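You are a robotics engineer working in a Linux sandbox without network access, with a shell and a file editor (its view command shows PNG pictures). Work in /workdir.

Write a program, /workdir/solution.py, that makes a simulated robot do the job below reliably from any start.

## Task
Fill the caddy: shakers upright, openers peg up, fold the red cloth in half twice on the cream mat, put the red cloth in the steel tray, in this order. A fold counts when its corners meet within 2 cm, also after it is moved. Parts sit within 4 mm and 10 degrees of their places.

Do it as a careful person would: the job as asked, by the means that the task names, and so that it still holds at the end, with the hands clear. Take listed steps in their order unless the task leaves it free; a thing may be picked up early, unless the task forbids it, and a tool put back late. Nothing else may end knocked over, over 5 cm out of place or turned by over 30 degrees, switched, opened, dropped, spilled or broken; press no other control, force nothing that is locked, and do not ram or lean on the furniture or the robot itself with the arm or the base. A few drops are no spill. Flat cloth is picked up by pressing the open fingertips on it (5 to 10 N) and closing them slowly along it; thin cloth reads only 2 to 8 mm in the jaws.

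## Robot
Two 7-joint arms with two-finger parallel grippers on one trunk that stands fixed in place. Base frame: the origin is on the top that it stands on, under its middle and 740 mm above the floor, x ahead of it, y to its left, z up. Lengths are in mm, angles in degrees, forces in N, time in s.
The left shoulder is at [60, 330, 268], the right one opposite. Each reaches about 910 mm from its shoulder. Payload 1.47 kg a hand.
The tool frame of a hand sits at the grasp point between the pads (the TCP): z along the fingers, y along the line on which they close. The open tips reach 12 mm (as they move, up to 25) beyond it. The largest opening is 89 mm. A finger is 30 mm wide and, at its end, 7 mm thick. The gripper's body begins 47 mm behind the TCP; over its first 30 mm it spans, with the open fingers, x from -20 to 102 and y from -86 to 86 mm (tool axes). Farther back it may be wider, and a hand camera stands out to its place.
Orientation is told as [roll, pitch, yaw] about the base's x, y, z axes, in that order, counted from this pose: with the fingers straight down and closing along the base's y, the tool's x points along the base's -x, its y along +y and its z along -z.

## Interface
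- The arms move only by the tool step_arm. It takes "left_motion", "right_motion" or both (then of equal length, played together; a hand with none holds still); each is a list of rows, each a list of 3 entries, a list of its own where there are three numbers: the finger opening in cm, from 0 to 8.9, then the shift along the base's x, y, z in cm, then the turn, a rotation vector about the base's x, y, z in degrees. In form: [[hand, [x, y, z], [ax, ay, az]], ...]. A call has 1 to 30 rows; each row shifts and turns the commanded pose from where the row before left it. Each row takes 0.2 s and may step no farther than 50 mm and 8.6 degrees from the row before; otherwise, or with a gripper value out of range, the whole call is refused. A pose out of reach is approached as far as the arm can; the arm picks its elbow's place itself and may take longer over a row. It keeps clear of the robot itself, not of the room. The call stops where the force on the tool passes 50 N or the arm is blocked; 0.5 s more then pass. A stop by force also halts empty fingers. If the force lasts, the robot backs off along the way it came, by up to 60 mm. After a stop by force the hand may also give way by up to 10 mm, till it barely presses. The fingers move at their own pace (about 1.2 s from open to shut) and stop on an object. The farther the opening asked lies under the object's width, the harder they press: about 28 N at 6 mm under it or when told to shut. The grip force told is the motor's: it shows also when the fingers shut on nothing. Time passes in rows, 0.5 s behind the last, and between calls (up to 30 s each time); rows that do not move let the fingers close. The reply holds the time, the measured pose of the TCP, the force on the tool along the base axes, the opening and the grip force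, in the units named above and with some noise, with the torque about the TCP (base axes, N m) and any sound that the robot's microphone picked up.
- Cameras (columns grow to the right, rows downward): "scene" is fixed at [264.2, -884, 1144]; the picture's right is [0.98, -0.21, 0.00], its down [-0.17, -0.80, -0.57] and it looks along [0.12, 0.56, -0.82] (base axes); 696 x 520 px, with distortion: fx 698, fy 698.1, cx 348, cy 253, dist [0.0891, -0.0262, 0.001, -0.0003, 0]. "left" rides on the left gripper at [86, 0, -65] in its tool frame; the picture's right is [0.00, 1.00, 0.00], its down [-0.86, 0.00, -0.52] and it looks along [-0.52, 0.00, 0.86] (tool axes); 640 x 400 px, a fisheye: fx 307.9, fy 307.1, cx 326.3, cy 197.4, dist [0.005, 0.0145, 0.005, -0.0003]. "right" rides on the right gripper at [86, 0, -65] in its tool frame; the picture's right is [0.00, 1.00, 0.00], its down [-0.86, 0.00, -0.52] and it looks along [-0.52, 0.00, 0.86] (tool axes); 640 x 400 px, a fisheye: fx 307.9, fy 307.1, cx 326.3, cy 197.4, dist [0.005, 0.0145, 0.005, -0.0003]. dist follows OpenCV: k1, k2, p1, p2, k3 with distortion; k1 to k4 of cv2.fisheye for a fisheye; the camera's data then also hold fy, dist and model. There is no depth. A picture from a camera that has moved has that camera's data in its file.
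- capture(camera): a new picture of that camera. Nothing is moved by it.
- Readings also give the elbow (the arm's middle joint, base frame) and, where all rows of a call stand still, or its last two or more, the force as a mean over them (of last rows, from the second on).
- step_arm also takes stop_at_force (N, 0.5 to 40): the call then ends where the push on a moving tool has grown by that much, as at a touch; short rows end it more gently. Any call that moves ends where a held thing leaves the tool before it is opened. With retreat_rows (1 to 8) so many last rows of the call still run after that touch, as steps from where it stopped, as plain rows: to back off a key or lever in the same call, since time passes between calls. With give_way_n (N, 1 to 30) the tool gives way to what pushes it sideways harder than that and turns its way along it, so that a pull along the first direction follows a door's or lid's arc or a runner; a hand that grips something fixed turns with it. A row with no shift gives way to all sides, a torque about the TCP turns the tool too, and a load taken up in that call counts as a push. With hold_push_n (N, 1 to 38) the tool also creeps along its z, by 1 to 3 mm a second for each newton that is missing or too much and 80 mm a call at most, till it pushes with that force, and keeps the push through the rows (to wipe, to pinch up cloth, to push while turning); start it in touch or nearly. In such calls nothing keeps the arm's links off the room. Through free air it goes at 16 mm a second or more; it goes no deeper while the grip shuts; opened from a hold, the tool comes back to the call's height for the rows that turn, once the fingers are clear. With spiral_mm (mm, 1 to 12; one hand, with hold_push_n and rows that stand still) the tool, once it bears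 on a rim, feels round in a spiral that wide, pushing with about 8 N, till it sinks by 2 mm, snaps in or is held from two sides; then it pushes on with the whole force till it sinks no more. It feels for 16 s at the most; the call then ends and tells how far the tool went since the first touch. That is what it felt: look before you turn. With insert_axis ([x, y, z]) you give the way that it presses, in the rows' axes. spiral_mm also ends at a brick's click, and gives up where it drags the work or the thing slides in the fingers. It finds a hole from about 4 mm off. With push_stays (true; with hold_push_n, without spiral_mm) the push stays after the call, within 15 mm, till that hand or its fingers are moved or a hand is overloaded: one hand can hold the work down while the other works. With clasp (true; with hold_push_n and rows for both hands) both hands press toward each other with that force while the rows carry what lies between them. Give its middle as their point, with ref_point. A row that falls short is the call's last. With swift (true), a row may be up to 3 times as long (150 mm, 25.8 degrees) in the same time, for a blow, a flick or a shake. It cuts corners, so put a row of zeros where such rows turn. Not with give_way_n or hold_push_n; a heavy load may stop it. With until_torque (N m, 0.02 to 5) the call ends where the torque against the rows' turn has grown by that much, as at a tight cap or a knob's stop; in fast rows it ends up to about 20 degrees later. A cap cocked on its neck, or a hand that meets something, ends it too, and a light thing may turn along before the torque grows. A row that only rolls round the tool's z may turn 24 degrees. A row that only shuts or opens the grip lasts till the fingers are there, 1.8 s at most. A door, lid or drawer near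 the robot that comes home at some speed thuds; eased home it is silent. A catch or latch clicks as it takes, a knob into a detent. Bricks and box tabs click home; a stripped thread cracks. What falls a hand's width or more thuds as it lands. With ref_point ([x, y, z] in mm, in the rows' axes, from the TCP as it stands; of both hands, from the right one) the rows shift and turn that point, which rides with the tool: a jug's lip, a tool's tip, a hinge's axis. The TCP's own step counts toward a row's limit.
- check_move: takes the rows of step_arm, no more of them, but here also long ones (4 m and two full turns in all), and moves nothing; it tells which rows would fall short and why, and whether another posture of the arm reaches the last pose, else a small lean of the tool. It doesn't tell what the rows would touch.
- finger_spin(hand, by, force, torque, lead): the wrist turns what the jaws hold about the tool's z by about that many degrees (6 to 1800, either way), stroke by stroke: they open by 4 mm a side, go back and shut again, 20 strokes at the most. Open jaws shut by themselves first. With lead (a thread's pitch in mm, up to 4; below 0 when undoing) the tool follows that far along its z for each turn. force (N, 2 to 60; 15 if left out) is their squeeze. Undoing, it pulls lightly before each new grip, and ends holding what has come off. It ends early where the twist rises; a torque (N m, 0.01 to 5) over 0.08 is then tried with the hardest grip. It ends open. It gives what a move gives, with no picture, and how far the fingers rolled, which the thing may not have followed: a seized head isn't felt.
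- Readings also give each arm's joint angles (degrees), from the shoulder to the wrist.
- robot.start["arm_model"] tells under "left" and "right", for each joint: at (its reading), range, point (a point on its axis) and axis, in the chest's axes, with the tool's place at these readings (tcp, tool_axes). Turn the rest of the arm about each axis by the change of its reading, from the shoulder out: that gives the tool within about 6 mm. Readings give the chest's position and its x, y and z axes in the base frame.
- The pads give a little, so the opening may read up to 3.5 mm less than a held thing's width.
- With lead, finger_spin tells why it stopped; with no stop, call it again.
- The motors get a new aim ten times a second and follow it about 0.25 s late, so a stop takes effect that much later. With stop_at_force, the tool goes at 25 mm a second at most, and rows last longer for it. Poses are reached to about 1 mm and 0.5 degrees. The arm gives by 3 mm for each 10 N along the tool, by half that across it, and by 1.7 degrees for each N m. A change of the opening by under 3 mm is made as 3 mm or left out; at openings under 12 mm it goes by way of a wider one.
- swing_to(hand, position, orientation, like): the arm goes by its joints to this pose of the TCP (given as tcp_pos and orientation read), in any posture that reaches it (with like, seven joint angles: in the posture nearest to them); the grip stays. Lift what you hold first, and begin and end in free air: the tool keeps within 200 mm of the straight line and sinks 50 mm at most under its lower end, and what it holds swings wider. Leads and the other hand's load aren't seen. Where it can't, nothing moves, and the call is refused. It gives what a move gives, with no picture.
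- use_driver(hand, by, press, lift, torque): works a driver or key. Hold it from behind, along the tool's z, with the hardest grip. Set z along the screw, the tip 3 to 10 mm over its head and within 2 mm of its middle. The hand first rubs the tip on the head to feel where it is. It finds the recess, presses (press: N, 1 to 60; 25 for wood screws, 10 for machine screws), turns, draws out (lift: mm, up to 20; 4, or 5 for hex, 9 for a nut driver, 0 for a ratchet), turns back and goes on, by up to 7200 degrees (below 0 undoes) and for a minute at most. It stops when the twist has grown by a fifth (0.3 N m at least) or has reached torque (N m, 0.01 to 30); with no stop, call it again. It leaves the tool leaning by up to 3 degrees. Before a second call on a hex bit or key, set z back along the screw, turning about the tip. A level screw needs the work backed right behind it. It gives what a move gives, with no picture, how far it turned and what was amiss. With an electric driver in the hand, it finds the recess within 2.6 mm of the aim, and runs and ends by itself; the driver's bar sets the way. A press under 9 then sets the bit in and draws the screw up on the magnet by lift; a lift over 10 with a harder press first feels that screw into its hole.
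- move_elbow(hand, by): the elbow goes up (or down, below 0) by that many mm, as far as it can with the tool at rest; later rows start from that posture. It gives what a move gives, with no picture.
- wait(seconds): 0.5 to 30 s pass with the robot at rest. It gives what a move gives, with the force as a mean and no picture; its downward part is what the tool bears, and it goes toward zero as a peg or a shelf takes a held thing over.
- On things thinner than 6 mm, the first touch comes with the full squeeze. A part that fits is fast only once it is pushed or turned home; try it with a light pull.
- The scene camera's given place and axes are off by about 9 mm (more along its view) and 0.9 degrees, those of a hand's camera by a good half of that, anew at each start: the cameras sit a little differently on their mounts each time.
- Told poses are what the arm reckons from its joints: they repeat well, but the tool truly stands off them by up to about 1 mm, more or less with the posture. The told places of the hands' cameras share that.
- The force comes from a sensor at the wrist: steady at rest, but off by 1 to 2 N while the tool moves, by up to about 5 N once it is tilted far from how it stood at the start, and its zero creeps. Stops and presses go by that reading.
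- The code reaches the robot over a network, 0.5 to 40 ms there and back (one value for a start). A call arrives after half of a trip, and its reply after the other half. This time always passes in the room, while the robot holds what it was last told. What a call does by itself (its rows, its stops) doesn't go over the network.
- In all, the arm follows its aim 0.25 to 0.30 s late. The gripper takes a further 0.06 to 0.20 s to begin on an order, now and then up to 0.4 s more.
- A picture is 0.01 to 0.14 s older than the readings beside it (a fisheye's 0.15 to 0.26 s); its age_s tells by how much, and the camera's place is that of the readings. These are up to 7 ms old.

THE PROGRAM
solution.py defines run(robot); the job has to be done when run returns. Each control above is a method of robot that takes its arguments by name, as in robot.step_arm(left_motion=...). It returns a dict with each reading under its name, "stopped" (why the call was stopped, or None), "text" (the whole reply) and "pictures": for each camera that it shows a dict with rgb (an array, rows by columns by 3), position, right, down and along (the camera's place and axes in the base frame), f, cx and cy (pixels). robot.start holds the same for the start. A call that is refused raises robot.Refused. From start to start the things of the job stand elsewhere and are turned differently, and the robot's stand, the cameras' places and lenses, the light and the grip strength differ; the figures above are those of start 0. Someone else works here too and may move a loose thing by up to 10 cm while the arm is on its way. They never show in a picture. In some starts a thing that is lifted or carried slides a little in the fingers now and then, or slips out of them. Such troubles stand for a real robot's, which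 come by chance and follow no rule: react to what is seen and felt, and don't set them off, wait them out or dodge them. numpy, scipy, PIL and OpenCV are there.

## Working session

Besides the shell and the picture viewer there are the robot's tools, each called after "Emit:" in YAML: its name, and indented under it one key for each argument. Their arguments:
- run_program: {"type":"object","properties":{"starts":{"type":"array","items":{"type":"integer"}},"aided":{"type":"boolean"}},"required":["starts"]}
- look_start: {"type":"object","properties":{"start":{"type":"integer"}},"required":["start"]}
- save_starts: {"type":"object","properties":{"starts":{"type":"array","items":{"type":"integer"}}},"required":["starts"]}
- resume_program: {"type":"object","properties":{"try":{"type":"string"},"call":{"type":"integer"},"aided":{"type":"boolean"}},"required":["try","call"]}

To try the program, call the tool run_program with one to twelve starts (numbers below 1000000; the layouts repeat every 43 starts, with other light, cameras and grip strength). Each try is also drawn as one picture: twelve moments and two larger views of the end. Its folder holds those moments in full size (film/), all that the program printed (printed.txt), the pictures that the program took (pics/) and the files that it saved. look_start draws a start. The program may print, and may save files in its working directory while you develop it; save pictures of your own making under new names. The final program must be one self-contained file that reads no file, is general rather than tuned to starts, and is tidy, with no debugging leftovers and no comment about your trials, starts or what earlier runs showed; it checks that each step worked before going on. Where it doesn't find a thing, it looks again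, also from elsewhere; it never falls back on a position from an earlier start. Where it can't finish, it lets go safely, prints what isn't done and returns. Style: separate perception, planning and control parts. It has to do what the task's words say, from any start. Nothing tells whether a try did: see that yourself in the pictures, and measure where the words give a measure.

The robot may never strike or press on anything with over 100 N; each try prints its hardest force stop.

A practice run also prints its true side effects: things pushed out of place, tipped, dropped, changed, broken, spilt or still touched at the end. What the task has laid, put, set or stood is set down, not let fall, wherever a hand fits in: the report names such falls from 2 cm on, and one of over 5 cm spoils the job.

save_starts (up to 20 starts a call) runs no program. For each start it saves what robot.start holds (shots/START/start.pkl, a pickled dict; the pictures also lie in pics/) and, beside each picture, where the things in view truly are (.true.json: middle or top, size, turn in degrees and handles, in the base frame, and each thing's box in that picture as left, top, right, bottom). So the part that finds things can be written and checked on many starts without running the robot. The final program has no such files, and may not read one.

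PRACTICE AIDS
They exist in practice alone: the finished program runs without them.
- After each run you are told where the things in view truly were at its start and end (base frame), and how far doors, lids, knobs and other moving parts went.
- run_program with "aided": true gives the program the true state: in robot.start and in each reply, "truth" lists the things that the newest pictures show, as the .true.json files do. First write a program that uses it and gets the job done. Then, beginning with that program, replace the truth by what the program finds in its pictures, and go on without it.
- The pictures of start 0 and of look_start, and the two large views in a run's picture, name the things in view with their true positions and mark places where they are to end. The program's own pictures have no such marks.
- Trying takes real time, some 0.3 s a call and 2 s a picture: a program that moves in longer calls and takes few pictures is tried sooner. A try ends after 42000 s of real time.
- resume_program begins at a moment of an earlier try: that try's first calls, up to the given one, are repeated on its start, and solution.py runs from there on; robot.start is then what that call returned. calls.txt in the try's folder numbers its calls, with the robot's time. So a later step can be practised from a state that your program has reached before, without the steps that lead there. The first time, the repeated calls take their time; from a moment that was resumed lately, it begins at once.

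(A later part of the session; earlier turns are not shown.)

```bash
cd /workdir; ls; wc -l src/*.py; cat src/37_fold.py
```

```text
dev
exp
pics
runs
shots
solution.py
src
start0
tools
view
   19 src/00_head.py
   65 src/02_geometry.py
  112 src/05_things.py
  170 src/20_camera.py
  364 src/25_find.py
  228 src/30_arm.py
  203 src/35_plan.py
  257 src/37_fold.py
  132 src/40_rig.py
  128 src/50_scout.py
  186 src/60_caddy.py
  161 src/70_cloth.py
 2025 total


# ---------------------------------------------------------------- planning: the cloth

SIDES = ("right", "left")
READY = 180.0            # height of the TCP at which a hand gets ready
CLOTH_HOVER = 120.0
LET_GO = 25.0            # the opening at which the fingers leave the cloth
ELBOW_LEANS = (0, 15, -15, 30, -30, 45, -45, -55)
PACKET = np.array(CLOTH_SIZE) / 2           # the size of the cloth when folded twice
RIDGE = 20.0             # height of the ridge that the fingers draw up
CORNER_HELD = 42.0
TOW_HEIGHT = 35.0
TRAIL = 140.0            # how far behind the fingers the towed packet pivots
TOW_WAY = ((-72.0, 20.0), (-60.0, -87.0))    # of the fingers, in the tray's axes


@dataclass(frozen=True)
class Pinch:
    """How the fingers take up the cloth. At an edge, one of them stands `depth` inside it while
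    the other, on which the hand leans, sweeps in from outside."""
    opening: float
    force: float
    depth: float = 0.0
    lean: float = 0.0


CORNER_PINCH = Pinch(50.0, 5.0, 42.0, 8.0)


@dataclass(frozen=True)
class Hold:
    """Where a hand pinches the line that halves the cloth."""
    inset: float             # of the fingers' outer edge, from the line's end
    lead: float              # ahead of the line
    tilt: float = 0.0        # outward, so that the fingers bear on their outer corners
    sweep: float = 0.0


@dataclass(frozen=True)
class Fold:
    quarters: int            # the crease is laid ahead: toward the mat's far end, turned right by so many quarters
    flap: float              # the length of each half
    holds: dict
    pinch: Pinch
    places: tuple            # where the fingers may lay the crease, ahead of the mat's middle


FIRST = Fold(0, PACKET[0], {"right": Hold(0.0, -1.5), "left": Hold(13.0, 5.0)}, Pinch(48.0, 7.0), (120, 90, 150, 180))
# The second crease begins on the open side. There only the lower layer, which sticks out a little, may be pinched.
SECOND = Fold(1, PACKET[1], {"right": Hold(3.0, 1.5, 20.0), "left": Hold(3.0, 0.0)}, Pinch(44.0, 7.0), (60, 30, 90, 0))


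@dataclass(frozen=True)
class Stroke:
    """What one hand does with the cloth."""
    start: Pose                  # with the open fingertips just over the cloth
    sweep: np.ndarray            # the direction toward the finger that stands still, or zeros
    lift: np.ndarray             # the first shift with the cloth in the fingers
    carry: list
    lay: list
    leave: list
    ready: Pose = None
    joints: np.ndarray = None    # the posture at `ready`


def tips_at(place, height, yaw, lean=np.zeros(3)):
    """The pose with the shut fingertips at a height over a place. The wrist leans along `lean`,
    a level vector in degrees."""
    turn = Rotation.from_rotvec(np.cross(UP, lean), degrees=True) * Rotation.from_euler("z", yaw, degrees=True)
    roll, tilt, turned = turn.as_euler("xyz", degrees=True)
    return Pose(place, yaw + wrap(turned - yaw), tilt, roll).carrying(UP * tip_reach(0), level(place, height))


def edge_start(edge, course, yaw, pinch, height, lean=np.zeros(3)):
    """The pose from which the fingers sweep an edge inward along a course."""
    ahead = heading(course)
    return tips_at(edge + ahead * (pinch.depth - pinch.opening / 2), height, yaw, lean - ahead * pinch.lean)


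def halving_line(cloth, fold):
    """The middle of the line on which the cloth is folded, with the direction ahead; and half its length."""
    corners = np.roll(cloth.corners, fold.quarters, axis=0)
    right, left = corners[:2].mean(axis=0), corners[2:].mean(axis=0)
    return Placed((right + left) / 2, bearing(left - right) - 90), np.linalg.norm(left - right) / 2


def crease_goal(mat, cloth, fold, place):
    """Where the fingers lay the crease. The first one comes to the mat's middle line."""
    axes = replace(mat, angle=mat.angle - 90 * fold.quarters)
    return replace(axes, middle=axes.at(place, axes.local(cloth.middle)[1] if fold.quarters else 0.0))


def folded(cloth, fold, goal):
    """The cloth as it lies after a fold."""
    middle = replace(goal, middle=goal.at(RIDGE - fold.flap / 2))
    return Cloth(np.roll(middle.corners((fold.flap, 2 * halving_line(cloth, fold)[1])), -fold.quarters, axis=0))


def crease_strokes(side, cloth, fold, goal):
    """Strokes for a fold. Both hands pinch up the line that halves the cloth and lift it until the
    halves hang side by side. Then they lay it down at the goal, so flatly that the hems trail."""
    (line, half), hold, outward = halving_line(cloth, fold), fold.holds[side], 1 if side == "left" else -1
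    across = outward * (half - hold.inset - FINGER_HALF_WIDTH * np.cos(np.radians(hold.tilt)))
    low, hang = FINGER_HALF_WIDTH * np.sin(np.radians(hold.tilt)), fold.flap - RIDGE
    for turn in np.array([90, -90]) * outward * (1 if hold.tilt else -1):
        def tips(axes, ahead, height, lean=0.0):
            lean = heading(axes.angle) * lean + heading(axes.angle + 90) * outward * hold.tilt
            return tips_at(axes.at(hold.lead + ahead, across), height + low, axes.angle + turn, lean)

        touch = tips(line, 0, CLOTH_TOP)
        yield Stroke(touch.moved(-touch.axes[:, 2] * 4), heading(line.angle) * hold.sweep, UP * 32,
                     carry=[tips(goal, -hang - 50, hang + 40)],
                     lay=[tips(goal, 20 - hang, hang - 5), tips(goal, -0.55 * hang, 0.84 * hang),
                          tips(goal, -RIDGE, 22 + 2 * fold.quarters, 15), tips(goal, 0, 14 + 2 * fold.quarters, 15)],
                     leave=[tips(goal, 25, 34, 15), tips(goal, 25, CLOTH_HOVER)])


def packet_of(cloth):
    """The pivot of the twice folded cloth, with the course from there to its closed corner."""
    diagonal = Placed(cloth.corners[1], bearing(cloth.corners[1] - cloth.corners[3]))
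    return replace(diagonal, middle=diagonal.at(-CORNER_HELD - TRAIL))


def trailing(packet, place):
    """The packet after a short pull of the fingers to a place."""
    course = packet.angle + wrap(bearing(place - packet.middle) - packet.angle)
    return Placed(level(place, 0) - heading(course) * TRAIL, course)


def entering(packet, tray):
    """The stages of the packet while it is drawn over the tray's rim."""
    stages = [packet]
    for goal in TOW_WAY:
        start = stages[-1].at(TRAIL)
        if (count := int((tray.local(start)[1] - goal[1]) / 30)) > 0:
            for place in np.linspace(start, tray.at(*goal), count + 1)[1:]:
                stages.append(trailing(stages[-1], place))
    return stages


def overhang(packet, tray):
    """How far the towed packet reaches over the tray's sides; below zero where it lies inside."""
    square = Placed(packet.at(TRAIL + CORNER_HELD - np.linalg.norm(PACKET) / 2), packet.angle + bearing(PACKET))
    return (abs(tray.local(square.corners(PACKET))) - np.array(TRAY_SIZE) / 2).max()


def berthing(packet, tray):
    """The stages of the packet while it is swung about its pivot, to lie as well inside the tray as it can."""
    places = Grid(tray.at(65, -45), (70, 70), 3.0, tray.angle).points.reshape(-1, 3)
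    ends = [trailing(packet, place) for place in places if np.linalg.norm((place - packet.middle)[:2]) >= TRAIL]
    end = min(ends or [packet], key=lambda end: overhang(end, tray))
    return [Placed(*stage) for stage in zip(np.linspace(packet.middle, end.middle, 5), np.linspace(packet.angle, end.angle, 5))]


def towing(arm, packet, height=None, beyond=0.0):
    """The pose that holds the packet by its closed corner. Far out, the wrist leans back, for more
    reach and to keep the camera off the wall."""
    place = packet.at(TRAIL + beyond)
    back = level(arm.shoulder - place, 0)
    lean = np.interp(np.linalg.norm(back), (500, 600, 700, 800), (0, 16, 22, 38))
    return tips_at(place, height or TOW_HEIGHT, packet.angle - 80, unit(back) * lean)


def berthed(stroke, arm, packet, tray):
    """The stroke with an end that lays the packet into the tray."""
    stages = berthing(packet, tray)
    return replace(stroke, lay=[*(towing(arm, stage, 35.0) for stage in stages), towing(arm, stages[-1], 26.0, 3.0)],
                   leave=[towing(arm, stages[-1], 50.0, 9.0), towing(arm, stages[-1], CLOTH_HOVER, -30.0)])


def tow_stroke(arm, cloth, tray):
    """The stroke that draws the packet into the tray by its closed corner, where no layer can stay behind."""
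    stages = entering(packet_of(cloth), tray)
    start = edge_start(cloth.corners[1], stages[0].angle + 180, stages[0].angle - 90, CORNER_PINCH, 19.0)
    stroke = Stroke(start, -heading(stages[0].angle), UP * 20, [towing(arm, stage) for stage in stages], [], [])
    return berthed(stroke, arm, stages[-1], tray)


def postures_along(arm, joints, poses):
    """The poses and the postures halfway along and at the end of each leg, or None if the arm does not get through."""
    way, path = [], []
    for start, goal in zip(poses, poses[1:]):
        halfway = start.towards(goal, 0.5)
        for steps in (straight(start, halfway), straight(halfway, goal)):
            if len(followed := arm.follow(joints, steps)) < len(steps):
                return None
            joints = followed[-1]
            way, path = [*way, steps[-1]], [*path, joints]
    return way, path


def rehearse(arm, room, stroke, elbow_lean, aside):
    """The stroke with a pose to get ready in, its cost and the balls that cover the arm along it;
    None if the arm cannot do it with its elbow leaning so."""
    start, joints = stroke.start, arm.leaning(stroke.start, elbow_lean)
    if joints is None or arm.slack(joints) < 4:
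        return None
    ready = Pose(level(start.point + aside, READY), start.yaw + arm.sense * (joints[6] - np.clip(joints[6], -100, 100)))
    back = postures_along(arm, joints, [start, start.at_height(CLOTH_HOVER), ready])
    on = back and postures_along(arm, joints, [start, *stroke.carry, *stroke.lay, *stroke.leave])
    if on is None:
        return None
    way, path = back[0][::-1] + on[0], np.array(back[1][::-1] + on[1])
    if abs(path[0, 2]) > 90:     # the same postures with the shoulder's joints the other way round, as the arm arrives
        path[:, :3] = path[:, :3] * (1, -1, 1) + np.copysign(180, path[0, 2]) * np.array([1, 0, -1])
    slack, gap = arm.slack(path).min(), clearances(arm, room, way, path, LET_GO).min()
    if slack < 4 or gap < 4:
        return None
    cost = abs(elbow_lean) / 30 + max(15 - slack, 0) / 4 + max(12 - abs(path[:, 5]).min(), 0) / 4
    balls = np.concatenate([placed_balls(way, hand_balls(LET_GO)), arm.link_balls(path) + (0, 0, 0, 8)], axis=1)
    return replace(stroke, ready=arm.wound(ready, path[0]), joints=path[0]), cost, balls


def apart(balls, others):
    gaps = np.linalg.norm(balls[:, :, None, :3] - others[:, None, :, :3], axis=-1)
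    return (gaps - balls[:, :, None, 3] - others[:, None, :, 3]).min()


def plan_hands(arms, room, strokes_for):
    """The best pair of strokes in which the arms keep clear of each other, and its cost; None if
    there is none. strokes_for(side) gives the strokes that a hand may use, the preferred one first."""
    choices = []
    for side, turn in zip(SIDES, (-90, 90)):
        aside = heading(room.mat.angle + turn) * 60
        choices.append([(found[0], found[1] + rank, found[2]) for rank, stroke in enumerate(strokes_for(side))
                        for lean in ELBOW_LEANS if (found := rehearse(arms[side], room, stroke, lean, aside))])
        if not choices[-1]:
            return None, np.inf
    best, least = None, np.inf
    for (right, right_cost, right_balls), (left, left_cost, left_balls) in itertools.product(*choices):
        if right_cost + left_cost < least and (gap := apart(right_balls, left_balls)) > -5:
            if (cost := right_cost + left_cost + max(10 - gap, 0) / 4) < least:
                best, least = {"right": right, "left": left}, cost
    return best, least


def plan_fold(arms, room, cloth, fold, later=()):
    """The strokes of a fold that leaves room for the later ones, or None; the cloth after it; and the cost."""
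    best = None, cloth, np.inf
    for place in fold.places:
        goal = crease_goal(room.mat, cloth, fold, place)
        strokes, cost = plan_hands(arms, room, lambda side: crease_strokes(side, cloth, fold, goal))
        if later and cost < best[2]:
            cost += plan_fold(arms, room, folded(cloth, fold, goal), later[0], later[1:])[2]
        if cost < best[2]:
            best = strokes, folded(cloth, fold, goal), cost
        if best[2] < 2.2 * (1 + len(later)):
            break
    return best


def plan_tow(arm, room, cloth):
    """The stroke of the right hand that brings the packet into the tray, or None."""
    stroke = tow_stroke(arm, cloth, room.tray)
    choices = [rehearse(arm, replace(room, tray=None), stroke, lean, np.zeros(3)) for lean in ELBOW_LEANS]
    return min(filter(None, choices), key=lambda choice: choice[1], default=[None])[0]
```

```bash
cd /workdir; cat src/70_cloth.py; cat dev/r3.py; cat dev/var.py; cat tools/f2.py
```

```text
# ---------------------------------------------------------------- control: the cloth

@dataclass(frozen=True)
class Shape:
    """How the cloth lies after so many folds, and how it is best looked at."""
    size: tuple
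    height: float
    distance: float
    turn: float          # of the hand, from the mat's long side


SHAPES = (Shape(CLOTH_SIZE, CLOTH_TOP, 410.0, 90.0), Shape((PACKET[0], CLOTH_SIZE[1]), 8.0, 350.0, 0.0),
          Shape(tuple(PACKET), 11.0, 300.0, 90.0))


class ClothFolder:
    """Folds the cloth twice with both hands and draws it into the tray with the right one."""

    def __init__(self, rig, scout):
        self.rig, self.scout, self.room = rig, scout, scout.room
        self.cloth = None
        self.strokes = {}                      # of the hands that are at the cloth
        self.near = scout.room.mat.middle      # where the cloth is expected

    def measure(self, folds):
        """Looks at the cloth, which is expected to be folded so many times."""
        shape, angle = SHAPES[folds], self.room.mat.angle
        near = level(self.near, shape.height)
        pictures = [self.scout.look_at(near, shape.distance, angle + shape.turn + np.array([0, 180, -15, 15, 165, 195]), (12,))]
        round_about = Placed(near, angle).corners(np.array(shape.size) * 0.7)
        self.cloth = self.scout.search(pictures, lambda seen: find_cloth(seen, near, angle), "the cloth", round_about)
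        self.near = self.cloth.middle
        print("  cloth", len(pictures), self.room.mat.local(self.cloth.corners).round(1).tolist(), self.cloth.sides.round(1).tolist())
        return pictures

    def repeat(self, step, folds, done, what):
        """Tries a step on the cloth, which has so many folds, until done() tells that it worked."""
        for _ in range(4):
            try:
                step()
            except Failure as failure:
                print(f"! Trying again, because {failure}.")
                self.let_go()
            self.withdraw()
            self.measure(min(folds + 1, 2))
            if done():
                return
            if not self.cloth.measures(SHAPES[folds].size, 35):
                raise Failure(f"{what}: it lies askew")
        raise Failure(what)

    def fold_twice(self):
        self.measure(0)
        self.repeat(lambda: self.fold(FIRST, SECOND), 0, lambda: self.cloth.measures(SHAPES[1].size, 20), "the cloth did not fold in half")
        self.repeat(lambda: self.fold(SECOND), 1, lambda: self.cloth.measures(SHAPES[2].size, 20), "the cloth did not fold again")

    def put_in_tray(self):
        self.repeat(self.tow, 2, self.in_tray, "the cloth did not get into the tray")

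    def in_tray(self):
        return (abs(self.room.tray.local(self.cloth.corners)) < np.array(TRAY_SIZE) / 2 + 5).all()

    def move(self, strokes, path_of, step, still=0):
        self.rig.move({side: path_of(stroke) for side, stroke in strokes.items()}, step=step, still=still)

    def approach(self, strokes, pinch, corners):
        """Brings the hands over the cloth and finds some of its corners again: the picture, and their shift."""
        if strokes is None:
            raise Failure("the hands cannot get at the cloth")
        for side, stroke in strokes.items():
            self.rig.travel(side, self.room, stroke.ready, stroke.joints, pinch.opening + 10)
        self.strokes = strokes
        self.move(strokes, lambda stroke: [stroke.start.at_height(CLOTH_HOVER), stroke.start.moved(UP * 40)], 45.0, still=1)
        picture = self.scout.look()
        shift = cloth_shift(picture, self.cloth, corners)
        print("  shift", None if shift is None else shift.round(1))
        if shift is None or np.linalg.norm(shift) > 14:
            raise Failure("the cloth has moved")
        return picture, shift

    def take(self, strokes, pinch, shifts):
        """Pinches the cloth and lifts it a little."""
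        rig = self.rig
        rig.move({side: [stroke.start.moved(shifts[side])] for side, stroke in strokes.items()}, pinch.opening, step=14.0)
        self.note("pre")
        rig.pinch({side: stroke.sweep for side, stroke in strokes.items()}, pinch.force)
        rig.nudge({side: stroke.lift for side, stroke in strokes.items()}, 3)
        self.note("lift")
        if min(rig.width(side) for side in strokes) < 1.0:
            raise Failure("the fingers did not catch the cloth")

    def lay(self, strokes):
        """Lays the cloth down, lets it go and lifts the hands."""
        self.move(strokes, lambda stroke: stroke.lay, 20.0)
        self.note("laid")
        self.rig.grip(strokes, LET_GO)
        self.move(strokes, lambda stroke: stroke.leave[:1], 14.0)
        self.move(strokes, lambda stroke: stroke.leave[1:], 35.0)

    def let_go(self):
        """Lowers what the hands may hold, opens them and lifts them clear."""
        rig = self.rig
        if holding := [side for side in SIDES if rig.opening[side] == 0]:
            rig.move({side: [rig.pose(side).at_height(45.0)] for side in holding}, step=15.0)
            rig.grip(holding, LET_GO)
        if low := [side for side in SIDES if rig.pose(side).point[2] < CLOTH_HOVER]:
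            rig.nudge({side: UP * (CLOTH_HOVER + 25 - rig.pose(side).point[2]) for side in low}, 5)

    def withdraw(self):
        """Takes the hands back to where they got ready, with their elbows upright, and parks the left one."""
        rig, strokes, self.strokes = self.rig, self.strokes, {}
        if any(abs(stroke.joints[2]) > 10 or side == "left" for side, stroke in strokes.items()):
            self.move(strokes, lambda stroke: [stroke.start.at_height(CLOTH_HOVER + 25), stroke.ready], 49.0)
            for side, stroke in strokes.items():
                rig.settle(side, rig.arms[side].postures([stroke.ready])[0][0])
        if np.linalg.norm(rig.pose("left").point - PARK.point) > 20:
            (posture,), _ = rig.arms["left"].postures([PARK])
            rig.travel("left", self.room, rig.arms["left"].wound(PARK, posture), posture)

    def fold(self, fold, *later):
        strokes, cloth, _ = plan_fold(self.rig.arms, self.room, self.cloth, fold, later)
        picture, shift = self.approach(strokes, fold.pinch, (-fold.quarters % 4, 1 - fold.quarters))
        shifts = dict.fromkeys(SIDES, shift)
        if fold.holds["right"].tilt:
            line, half = halving_line(self.cloth, fold)
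            reach = cloth_reach(picture, level(line.at(0, -half) + shift, CLOTH_TOP), line.angle - 90)
            print("  reach", reach)
            if reach is None:
                raise Failure("the cloth's edge is not in view")
            shifts["right"] = shift + heading(line.angle - 90) * reach
        self.take(strokes, fold.pinch, shifts)
        self.near = cloth.middle
        self.move(strokes, lambda stroke: stroke.carry, 28.0, still=2)
        self.note("top")
        self.lay(strokes)

    def find_tray(self):
        room = self.room
        pictures = [self.scout.look_at(level(room.tray.middle, 0), 380.0)]
        room.tray = self.scout.search(pictures, lambda seen: find_sheet(seen, ["steel"], TRAY_SIZE, TRAY_RIM - 2), "the tray")

    def tow(self):
        """Draws the packet over the tray's rim, sees by its stripes how it then lies and swings it into place."""
        arm, tray = self.rig.arms["right"], self.room.tray
        stroke = plan_tow(arm, self.room, self.cloth)
        _, shift = self.approach(stroke and {"right": stroke}, CORNER_PINCH, (1,))
        self.take({"right": stroke}, CORNER_PINCH, {"right": shift})
        self.near = tray.middle
        self.rig.move({"right": stroke.carry}, step=40.0, still=1)
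        packet = entering(packet_of(self.cloth), tray)[-1]
        stripes = stripes_angle(self.scout.look(), level(packet.at(TRAIL / 2), 15.0), packet.angle + bearing(PACKET))
        self.note("tow", packet=packet, stripes=stripes)
        if stripes is not None:
            held = Placed(packet.at(TRAIL), stripes - bearing(PACKET))
            packet = replace(held, middle=held.at(-TRAIL))
        self.lay({"right": berthed(stroke, arm, packet, tray)})

    def note(self, tag, **values):
        pass


class DevFolder(ClothFolder):
    S=[]
    def truth(self):
        t=[t for t in SPY.truth if t['name']=='red cloth']
        return t[0] if t else None
    def record(self,tag,**values):
        room,rig=self.room,self.rig; t=self.truth(); e=dict(tag=tag,n=SPY.n,w=[rig.width(s) for s in SIDES],tips=[room.mat.local(rig.pose(s).to_base(UP*25)) for s in SIDES],poses=[vars(rig.pose(s)) for s in SIDES],time=rig.state['time'],
            mat=vars(room.mat),tray=vars(room.tray),seen_cloth=self.cloth and self.cloth.corners,**{k:(vars(v) if isinstance(v,Placed) else v) for k,v in values.items()})
        if t:
            o=np.array(t['own_corners'],float); e.update(c=room.mat.local(o),z=o[:,2],t=t,hull=room.mat.local(np.array(t['corners'],float)))
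            print('  TRUE',tag,np.c_[e['c'],e['z']].round().astype(int).tolist(),'top',t['top_z'])
        self.S.append(e); pickle.dump(dict(v=VARIANT,S=self.S),open('stages.pkl','wb'))
    def measure(self,folds):
        r=super().measure(folds); self.record(f'm{folds}'); return r
    def note(self,tag,**values):
        second=any(e['tag']=='m1' for e in self.S)
        if tag=='top' and SCENE: self.rig.robot.capture(camera='scene')
        if tag=='lift' and second and self.rig.opening['left']==0 and SCENE: self.rig.robot.capture(camera='left')
        if tag in('lift','laid','top') and (second or tag=='top'): self.scout.shoot()
        self.record(tag,**values)
SCENE=True
def run(robot):
    global VARIANT
    VARIANT=v=VAR.get(tuple(robot.start['left_tcp_pos']),{}); print(v)
    for k,x in v.items():
        if k=='h': SECOND.holds['right']=Hold(*x)
        elif k=='l': SECOND.holds['left']=Hold(*x)
        elif k=='p': globals()['SECOND']=replace(SECOND,pinch=Pinch(*x))
        elif k=='corner': globals()['CORNER_PINCH']=Pinch(x[0]+8,x[2],x[0],x[1])
        elif k!='start': assert k in globals(); globals()[k]=x
    rig = Rig(robot); scout = Scout(rig)
    def parts(pictures):
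        scout.room.caddy=find_caddy(pictures); scout.room.loose=tuple(p for kind in (SALT,MINT,SPICE) for p in find_parts(pictures,kind,scout.room.floor)[:1])
    scout.find_parts=parts
    scout.survey()
    pickle.dump((scout.mount, scout.table), open('mount.pkl','wb'))
    f=DevFolder(rig,scout); f.fold_twice(); f.put_in_tray()
    print('Done', rig.state['time'])
import pickle,sys
def write(table,out='/workdir/dev/_var.py'):
    V={tuple(pickle.load(open(f'/workdir/shots/{s}/start.pkl','rb'))['left_tcp_pos']):dict(v,start=s) for s,v in table.items()}
    assert len(V)==len(table); open(out,'w').write('\nVAR='+repr(V)+'\n'); print(list(table))
import sys; sys.path.insert(0,'/workdir/tools')
from load import *
from st import runs,I,loc,sp
for r in runs(sys.argv[1]):
    try: D=pickle.load(open(r+'/stages.pkl','rb'))
    except Exception: print(r[-8:],'-'); continue
    S=D['S']; o=r.split('start')[1]+': '+' '.join(f'{k}={v}'.replace(' ','') for k,v in D['v'].items() if k!='start'); folds=0
    for i,s in enumerate(S):
        t=s['tag']; c=s.get('c')
        if t=='pre' and S[i-1]['tag']=='m1':
            m=S[i-1]; c=m['c']; h=m['hull']; far=h[np.argsort(h[:,0])[2:]].mean(0)
            o+=f" at R{I(s['tips'][0]-(c[2]+c[3])/2)} L{I(s['tips'][1]-far)}"
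        if t=='lift' and i>3: o+=f" w{s['w'][0]}"+(f"/{s['w'][1]}" if s['w'][1]<20 else '')
        if t=='m1' and S[i-1]['tag']=='laid': o+=f" L{I(c[0]-c[3])} R{I(c[1]-c[2])}"
        if t=='m2' and S[i-1]['tag']=='laid':
            d=c-c[3]; o+=f" *{sp(np.c_[c,s['z']]):.0f}* {I(d[:3])[1:-1]}"+(f" z{I(s['z'])}" if s['z'].max()>12 else '')+f" t{s['t']['top_z']:.0f}"
            if S[i-2]['tag']=='tow': o+=f" out{(abs(loc(s['tray'],s['t']['corners']))-(132,102)).max():.0f}"
    print(o)
```

```bash
cd /workdir; cat src/00_head.py src/05_things.py src/40_rig.py src/50_scout.py
```

```text
"""Fill the caddy, fold the red cloth twice on the mat and put it in the tray.

Lengths are in mm, angles in degrees, forces in N; places are in the base frame.
"""
import itertools
from dataclasses import dataclass, replace
from functools import cached_property

import cv2
import numpy as np
from scipy import ndimage
from scipy.optimize import least_squares, minimize
from scipy.spatial.transform import Rotation

UP = np.array([0.0, 0.0, 1.0])


class Failure(Exception):
    """A step of the job did not work."""


# ---------------------------------------------------------------- the things of the job

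@dataclass(frozen=True)
class Kind:
    """A round part. Its axis runs from its foot to its head: a cap or a peg."""
    name: str
    colours: tuple           # that its body may show
    radius: float
    length: float
    body: float              # length from the foot to the head
    head_radius: float
    head_colour: str


SALT = Kind("salt shaker", ("cream", "steel"), 18.0, 74.0, 62.0, 18.0, "steel")
MINT = Kind("mint shaker", ("mint",), 14.5, 74.0, 62.0, 14.5, "steel")
SPICE = Kind("spice shaker", ("spice",), 23.0, 74.0, 62.0, 23.0, "steel")
OPENER = Kind("opener", ("orange",), 10.0, 82.0, 55.0, 5.5, "orange")

CAP_HOLES_HEIGHT = 75.0      # of the holes in a shaker's cap, over its foot
CADDY_SIZE = (260.0, 66.0)
CADDY_TOP = 32.0
CADDY_FLOOR = 6.0
# Each hole of the caddy: its part, its place along the caddy and its radius.
HOLES = ((SALT, -100.0, 19.2), (OPENER, -50.0, 11.0), (MINT, -3.0, 15.8),
         (OPENER, 44.0, 11.0), (SPICE, 98.0, 24.2))
MAT_SIZE = (440.0, 326.0)
MAT_TOP = 4.0
TRAY_SIZE = (270.0, 210.0)
TRAY_RIM = 20.0
TRAY_FLOOR = 4.0
CLOTH_SIZE = (383.0, 283.0)
CLOTH_TOP = 5.5


@dataclass(frozen=True)
class Placed:
    """A level thing: its middle and the direction of its long side."""
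    middle: np.ndarray
    angle: float

    def at(self, along, across=0.0):
        along, across = np.asarray(along)[..., None], np.asarray(across)[..., None]
        return self.middle + along * heading(self.angle) + across * heading(self.angle + 90)

    def corners(self, size):
        return self.at(*(np.array([[-1, 1, 1, -1], [-1, -1, 1, 1]]) * np.array(size)[:, None] / 2))

    def local(self, points):
        return (points - self.middle) @ np.array([heading(self.angle), heading(self.angle + 90)]).T


@dataclass(frozen=True)
class Part:
    kind: Kind
    foot: np.ndarray
    axis: np.ndarray

    @property
    def upright(self):
        return self.axis[2] > 0.7

    @property
    def in_caddy(self):
        return self.upright and self.foot[2] == CADDY_FLOOR

    @property
    def middle(self):
        return self.foot + self.axis * self.kind.length / 2

    def circle(self, along, radius, count):
        """Points round the axis, at a distance from the foot."""
        aside = heading(bearing(self.axis) + 90)
        return self.foot + ring(UP * along, radius, count) @ np.array([aside, np.cross(self.axis, aside), self.axis])

    def shifted(self, shift, turn):
        """The part moved, and turned about the upright through its middle."""
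        axis = Rotation.from_euler("z", turn, degrees=True).apply(self.axis)
        return Part(self.kind, self.middle + shift - axis * self.kind.length / 2, axis)

    def held_in(self, pose):
        """The part in the tool frame, centred by the jaws."""
        return Part(self.kind, pose.to_tool(self.foot) * (1, 0, 1), unit(self.axis @ pose.axes * (1, 0, 1)))

    def carried_by(self, pose):
        """A part of the tool frame in the base frame."""
        return Part(self.kind, pose.to_base(self.foot), pose.axes @ self.axis)


def seated(caddy, hole):
    """The part of a hole, as it is to stand there."""
    return Part(HOLES[hole][0], level(caddy.at(HOLES[hole][1]), CADDY_FLOOR), UP)


@dataclass(frozen=True)
class Cloth:
    """The cloth's outline from above. Along the mat, its corners are: near right, far right, far left, near left."""
    corners: np.ndarray

    @property
    def middle(self):
        return self.corners.mean(axis=0)

    @property
    def sides(self):
        """The lengths of its sides, in two pairs of (along the mat, across it)."""
        return np.linalg.norm(np.roll(self.corners, -1, axis=0) - self.corners, axis=1).reshape(2, 2)

    def measures(self, size, tolerance):
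        return abs(self.sides - size).max() < tolerance


# ---------------------------------------------------------------- control: the arms

class Rig:
    """The two arms. A path is a list of poses; `paths` holds one of equal length for each hand."""

    def __init__(self, robot):
        self.robot = robot
        self.state = robot.start
        self.arms = {side: Arm(robot.start, side) for side in SIDES}
        self.opening = {side: min(self.width(side), WIDEST) for side in SIDES}

    def joints(self, side):
        return np.array(self.state[f"{side}_joint angles"], float)

    def width(self, side):
        return self.state[f"{side}_width"]

    def pose(self, side):
        roll, tilt, yaw = self.state[f"{side}_orientation"]
        pose = Pose(np.array(self.state[f"{side}_tcp_pos"], float), yaw, tilt, roll)
        return self.arms[side].wound(pose, self.joints(side))

    def _call(self, control, **arguments):
        try:
            self.state = getattr(self.robot, control)(**arguments)
        except self.robot.Refused as refusal:
            raise Failure(f"a move was refused: {refusal}") from refusal
        return self.state["stopped"]

    def _row(self, side, start=None, goal=None):
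        if start is None:
            return [self.opening[side] / 10, [0.0] * 3, [0.0] * 3]
        return [self.opening[side] / 10, ((goal.point - start.point) / 10).tolist(), start.turn_to(goal).tolist()]

    def _rows(self, paths, step):
        rows, poses = {side: [] for side in paths}, {side: self.pose(side) for side in paths}
        for goals in zip(*paths.values()):
            goals = {side: replace(goal, yaw=poses[side].yaw + wrap(goal.yaw - poses[side].yaw))
                     for side, goal in zip(paths, goals)}
            count = max(row_count(poses[side], goal, np.linalg.norm(goal.point - poses[side].point) / step, 8.5)
                        for side, goal in goals.items())
            for side, goal in goals.items():
                between = [poses[side].towards(goal, k / count) for k in range(count + 1)]
                rows[side] += [self._row(side, *pair) for pair in zip(between, between[1:])]
            poses = goals
        return rows

    def _play(self, rows, **options):
        """Plays rows, 30 a call; tells why they were stopped, if they were."""
        for first in range(0, len(next(iter(rows.values()))), 30):
            motions = {f"{side}_motion": rows[side][first:first + 30] for side in rows}
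            if stopped := self._call("step_arm", **motions, **options):
                return stopped
        return None

    def move(self, paths, opening=None, step=49.0, still=0):
        """Moves through the free air and checks that the hands got there."""
        if opening is not None:
            self.opening.update(dict.fromkeys(paths, opening))
        rows = self._rows(paths, step)
        if stopped := self._play({side: rows[side] + [self._row(side)] * still for side in rows}):
            raise Failure(f"a move was stopped: {stopped}")
        for side, path in paths.items():
            pose = self.pose(side)
            if np.linalg.norm(pose.point - path[-1].point) > 12 or np.linalg.norm(pose.turn_to(path[-1])) > 5:
                raise Failure(f"the {side} hand fell short of its goal")

    def rise(self, side, height):
        pose = self.pose(side)
        if pose.point[2] < height - 5:
            self.move({side: [pose.at_height(height)]}, step=35.0)

    def feel(self, side, path, force, step=5.0):
        """Moves slowly until the hand meets something; tells whether it did."""
        return self._play(self._rows({side: path}, step), stop_at_force=force) is not None

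    def nudge(self, shifts, count):
        """Shifts the hands from where they were last told to be, in so many rows."""
        rows = {side: [[self.opening[side] / 10, (shift / count / 10).tolist(), [0.0] * 3]] * count
                for side, shift in shifts.items()}
        if stopped := self._play(rows):
            raise Failure(f"a move was stopped: {stopped}")

    def pinch(self, sweeps, force):
        """Presses the open fingertips down and shuts them slowly. A hand with a sweep's direction
        goes along it, so that the finger on that side stands still."""
        rows = {}
        for side, sweep in sweeps.items():
            opening = self.opening[side]
            openings = [opening] * 5 + [*np.linspace(opening, 13, 1 + int(np.ceil((opening - 13) / 4)))[1:], 0.0, 0.0]
            shifts = [*(-np.diff(openings[:-2], prepend=opening) / 2), 2.0, 2.0]
            # A row without any shift would last until the fingers are there.
            rows[side] = [[width / 10, ((sweep * shift + UP * 0.01 * (shift > 0)) / 10).tolist(), [0.0] * 3]
                          for width, shift in zip(openings, shifts)]
            self.opening[side] = 0.0
        if stopped := self._play(rows, hold_push_n=force):
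            raise Failure(f"a pinch was stopped: {stopped}")
        self.nudge(dict.fromkeys(sweeps, UP * 0.3), 2)

    def grip(self, sides, opening):
        self.opening.update(dict.fromkeys(sides, opening))
        self._play({side: [self._row(side)] for side in sides})

    def swing(self, side, pose, posture):
        if stopped := self._call("swing_to", hand=side, position=pose.point.tolist(), like=posture.tolist(),
                                 orientation=[float(wrap(angle)) for angle in (pose.roll, pose.tilt, pose.yaw)]):
            raise Failure(f"a move was stopped: {stopped}")

    def settle(self, side, posture):
        """Brings the arm into a posture while the tool stays where it is; in stages, if that is far."""
        pose, joints = self.pose(side), self.joints(side)
        if abs(joints - posture).max() > 10:
            for swing in np.linspace(joints[2], posture[2], 2 + int(abs(joints - posture)[:3].max() / 40))[1:-1]:
                (between,), (slack,) = self.arms[side].postures([pose], swing)
                if slack > 3:
                    self.swing(side, pose, between)
            self.swing(side, pose, posture)

    def travel(self, side, room, goal, posture, opening=None):
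        """Goes round everything in the room to a pose, and ends there in the given posture."""
        arm = self.arms[side]
        way = plan_travel(arm, room, self.pose(side), self.joints(side), goal, max(self.opening[side], opening or 0))
        if way is None:
            raise Failure(f"the {side} hand has no clear way")
        while len(arm.follow(self.joints(side), way)) < len(way) > 4:
            self.settle(side, arm.postures([self.pose(side)])[0][0])
            self.move({side: way[:4]})
            way = way[4:]
        self.move({side: way}, opening, still=1)
        self.settle(side, posture)


# ---------------------------------------------------------------- control: looking

PARK = Pose(np.array([280.0, 290.0, 330.0]), 300.0)          # of the left hand
# The place of the right hand's camera and the hand's yaw for the first views of the table.
OVERVIEWS = (((350.0, -250.0, 420.0), 180.0), ((300.0, -250.0, 400.0), 90.0))
# What it looks at when these do not show everything.
SEARCH_TARGETS = ((450, -330, 0), (200, -230, 0), (300, -480, 0), (420, -30, 0), (200, 50, 0), (550, -180, 0))


class Scout:
    """Looks with the right hand's camera and keeps `room` up to date."""

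    def __init__(self, rig):
        self.rig = rig
        self.arm = rig.arms["right"]
        self.room = Room()
        self.mount = np.zeros(6)
        self.table = None

    def shoot(self):
        return self.rig.robot.capture(camera="right")["pictures"]["right"]

    def look(self):
        return Picture(self.shoot(), self.mount, self.table)

    def look_at(self, target, distance, yaws=range(0, 360, 15), aims=(0, 15)):
        """A picture of the target from the best pose that the hand can get to."""
        start, joints = self.rig.pose("right"), self.rig.joints("right")
        for pose, posture in plan_looks(self.arm, self.room, target, distance, yaws, aims)[:12]:
            if plan_travel(self.arm, self.room, start, joints, pose, self.rig.opening["right"]) is not None:
                self.rig.travel("right", self.room, pose, posture)
                return self.look()
        raise Failure("there is no place to look from")

    def park_left(self):
        start = self.rig.pose("left")
        raised = start.at_height(max(start.point[2], PARK.point[2]))
        self.rig.move({"left": [raised, replace(raised, point=PARK.point, yaw=raised.yaw + 60)]})
        self.rig.swing("left", PARK, self.rig.arms["left"].postures([PARK])[0][0])

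    def unwind(self):
        """Turns the right hand away from the end of its wrist's range."""
        start = self.rig.pose("right")
        turn = self.arm.sense * np.clip(self.rig.joints("right")[6], -80, 80)
        self.rig.move({"right": [replace(start, yaw=start.yaw + turn)]})

    def overviews(self):
        shots = []
        for place, yaw in OVERVIEWS:
            pose = Pose(np.zeros(3), yaw, CAMERA_LEAN).carrying(CAMERA, np.array(place))
            (posture,), _ = self.arm.postures([pose])
            self.rig.travel("right", self.room, self.arm.wound(pose, posture), posture)
            shots.append(self.shoot())
        return shots

    def search(self, pictures, find, what, first_targets=()):
        """What find(pictures) gives, with pictures from elsewhere added until it gives something."""
        for target in (*first_targets, *SEARCH_TARGETS):
            if (found := find(pictures)) is not None:
                return found
            try:
                pictures.append(self.look_at(np.array(target, float), 380.0))
            except Failure as failure:
                print(f"A look was left out: {failure}")
        if (found := find(pictures)) is None:
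            raise Failure(f"{what} was not found")
        return found

    def survey(self):
        """Finds the mat, calibrates the camera on the cloth and then finds everything else."""
        self.park_left()
        self.unwind()
        shots = self.overviews()
        self.table = table_colour(shots)
        pictures = [Picture(shot, self.mount, self.table) for shot in shots]
        self.find_surroundings(pictures)
        middle = self.room.mat.middle
        azimuth = bearing(middle - self.arm.shoulder)
        for distance, turn in ((240.0, 60), (380.0, 150), (240.0, 240)):
            pictures.append(self.look_at(middle, distance, yaws=azimuth + turn + np.array([0, -15, 15, -30, 30])))
        self.mount = calibrate_mount([picture.shot for picture in pictures[-3:]], shots, self.table, middle)
        pictures = [Picture(picture.shot, self.mount, self.table) for picture in pictures]
        self.find_surroundings(pictures)
        self.find_parts(pictures)

    def find_surroundings(self, pictures):
        room = self.room
        room.mat = self.search(pictures, lambda seen: find_sheet(seen, ["cream", "cloth"], MAT_SIZE, MAT_TOP), "the mat")
        room.wall = find_wall(pictures, room.mat)
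        room.tray = self.search(pictures, lambda seen: find_sheet(seen, ["steel"], TRAY_SIZE, TRAY_RIM - 2), "the tray")

    def find_parts(self, pictures):
        """Finds the caddy and the parts that are not in it yet."""
        room = self.room
        room.caddy = self.search(pictures, lambda seen: find_caddy(seen, room.filled), "the caddy")
        wanted = [kind for hole, (kind, _, _) in enumerate(HOLES) if hole not in room.filled]
        loose = []
        for kind in dict.fromkeys(wanted):
            def enough(seen):
                parts = find_parts(seen, kind, room.floor)
                return parts[:wanted.count(kind)] if len(parts) >= wanted.count(kind) else None

            loose += self.search(pictures, enough, f"the {kind.name}")
        room.loose = tuple(loose)

    def check_caddy(self):
        """Looks into the caddy and notes which of its holes are filled."""
        room = self.room
        picture = self.look_at(room.caddy.middle, 270.0, yaws=room.caddy.angle + np.arange(0, 360, 30))
        fitted, share = fit_caddy([picture], room.caddy, room.filled)
        guesses = [fitted] if share > 0.6 else [room.caddy, fitted, find_caddy([picture], room.filled) or fitted]
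        room.caddy = max(guesses, key=lambda caddy: len(filled_holes(picture, caddy)))
        room.filled = filled_holes(picture, room.caddy)
        print("  check", round(share, 2), sorted(room.filled))
        return picture

    def find_parts_anew(self):
        """Looks for the caddy and the parts again, first where the hand is."""
        pictures = []
        try:
            pictures.append(self.look_at(level(self.rig.pose("right").point, 0), 300.0))
        except Failure as failure:
            print(f"A look was left out: {failure}")
        pictures += [Picture(shot, self.mount, self.table) for shot in self.overviews()]
        self.room.caddy = self.search(pictures, lambda seen: find_caddy(seen, self.room.filled), "the caddy")
        self.find_parts([*pictures, self.check_caddy()])
```

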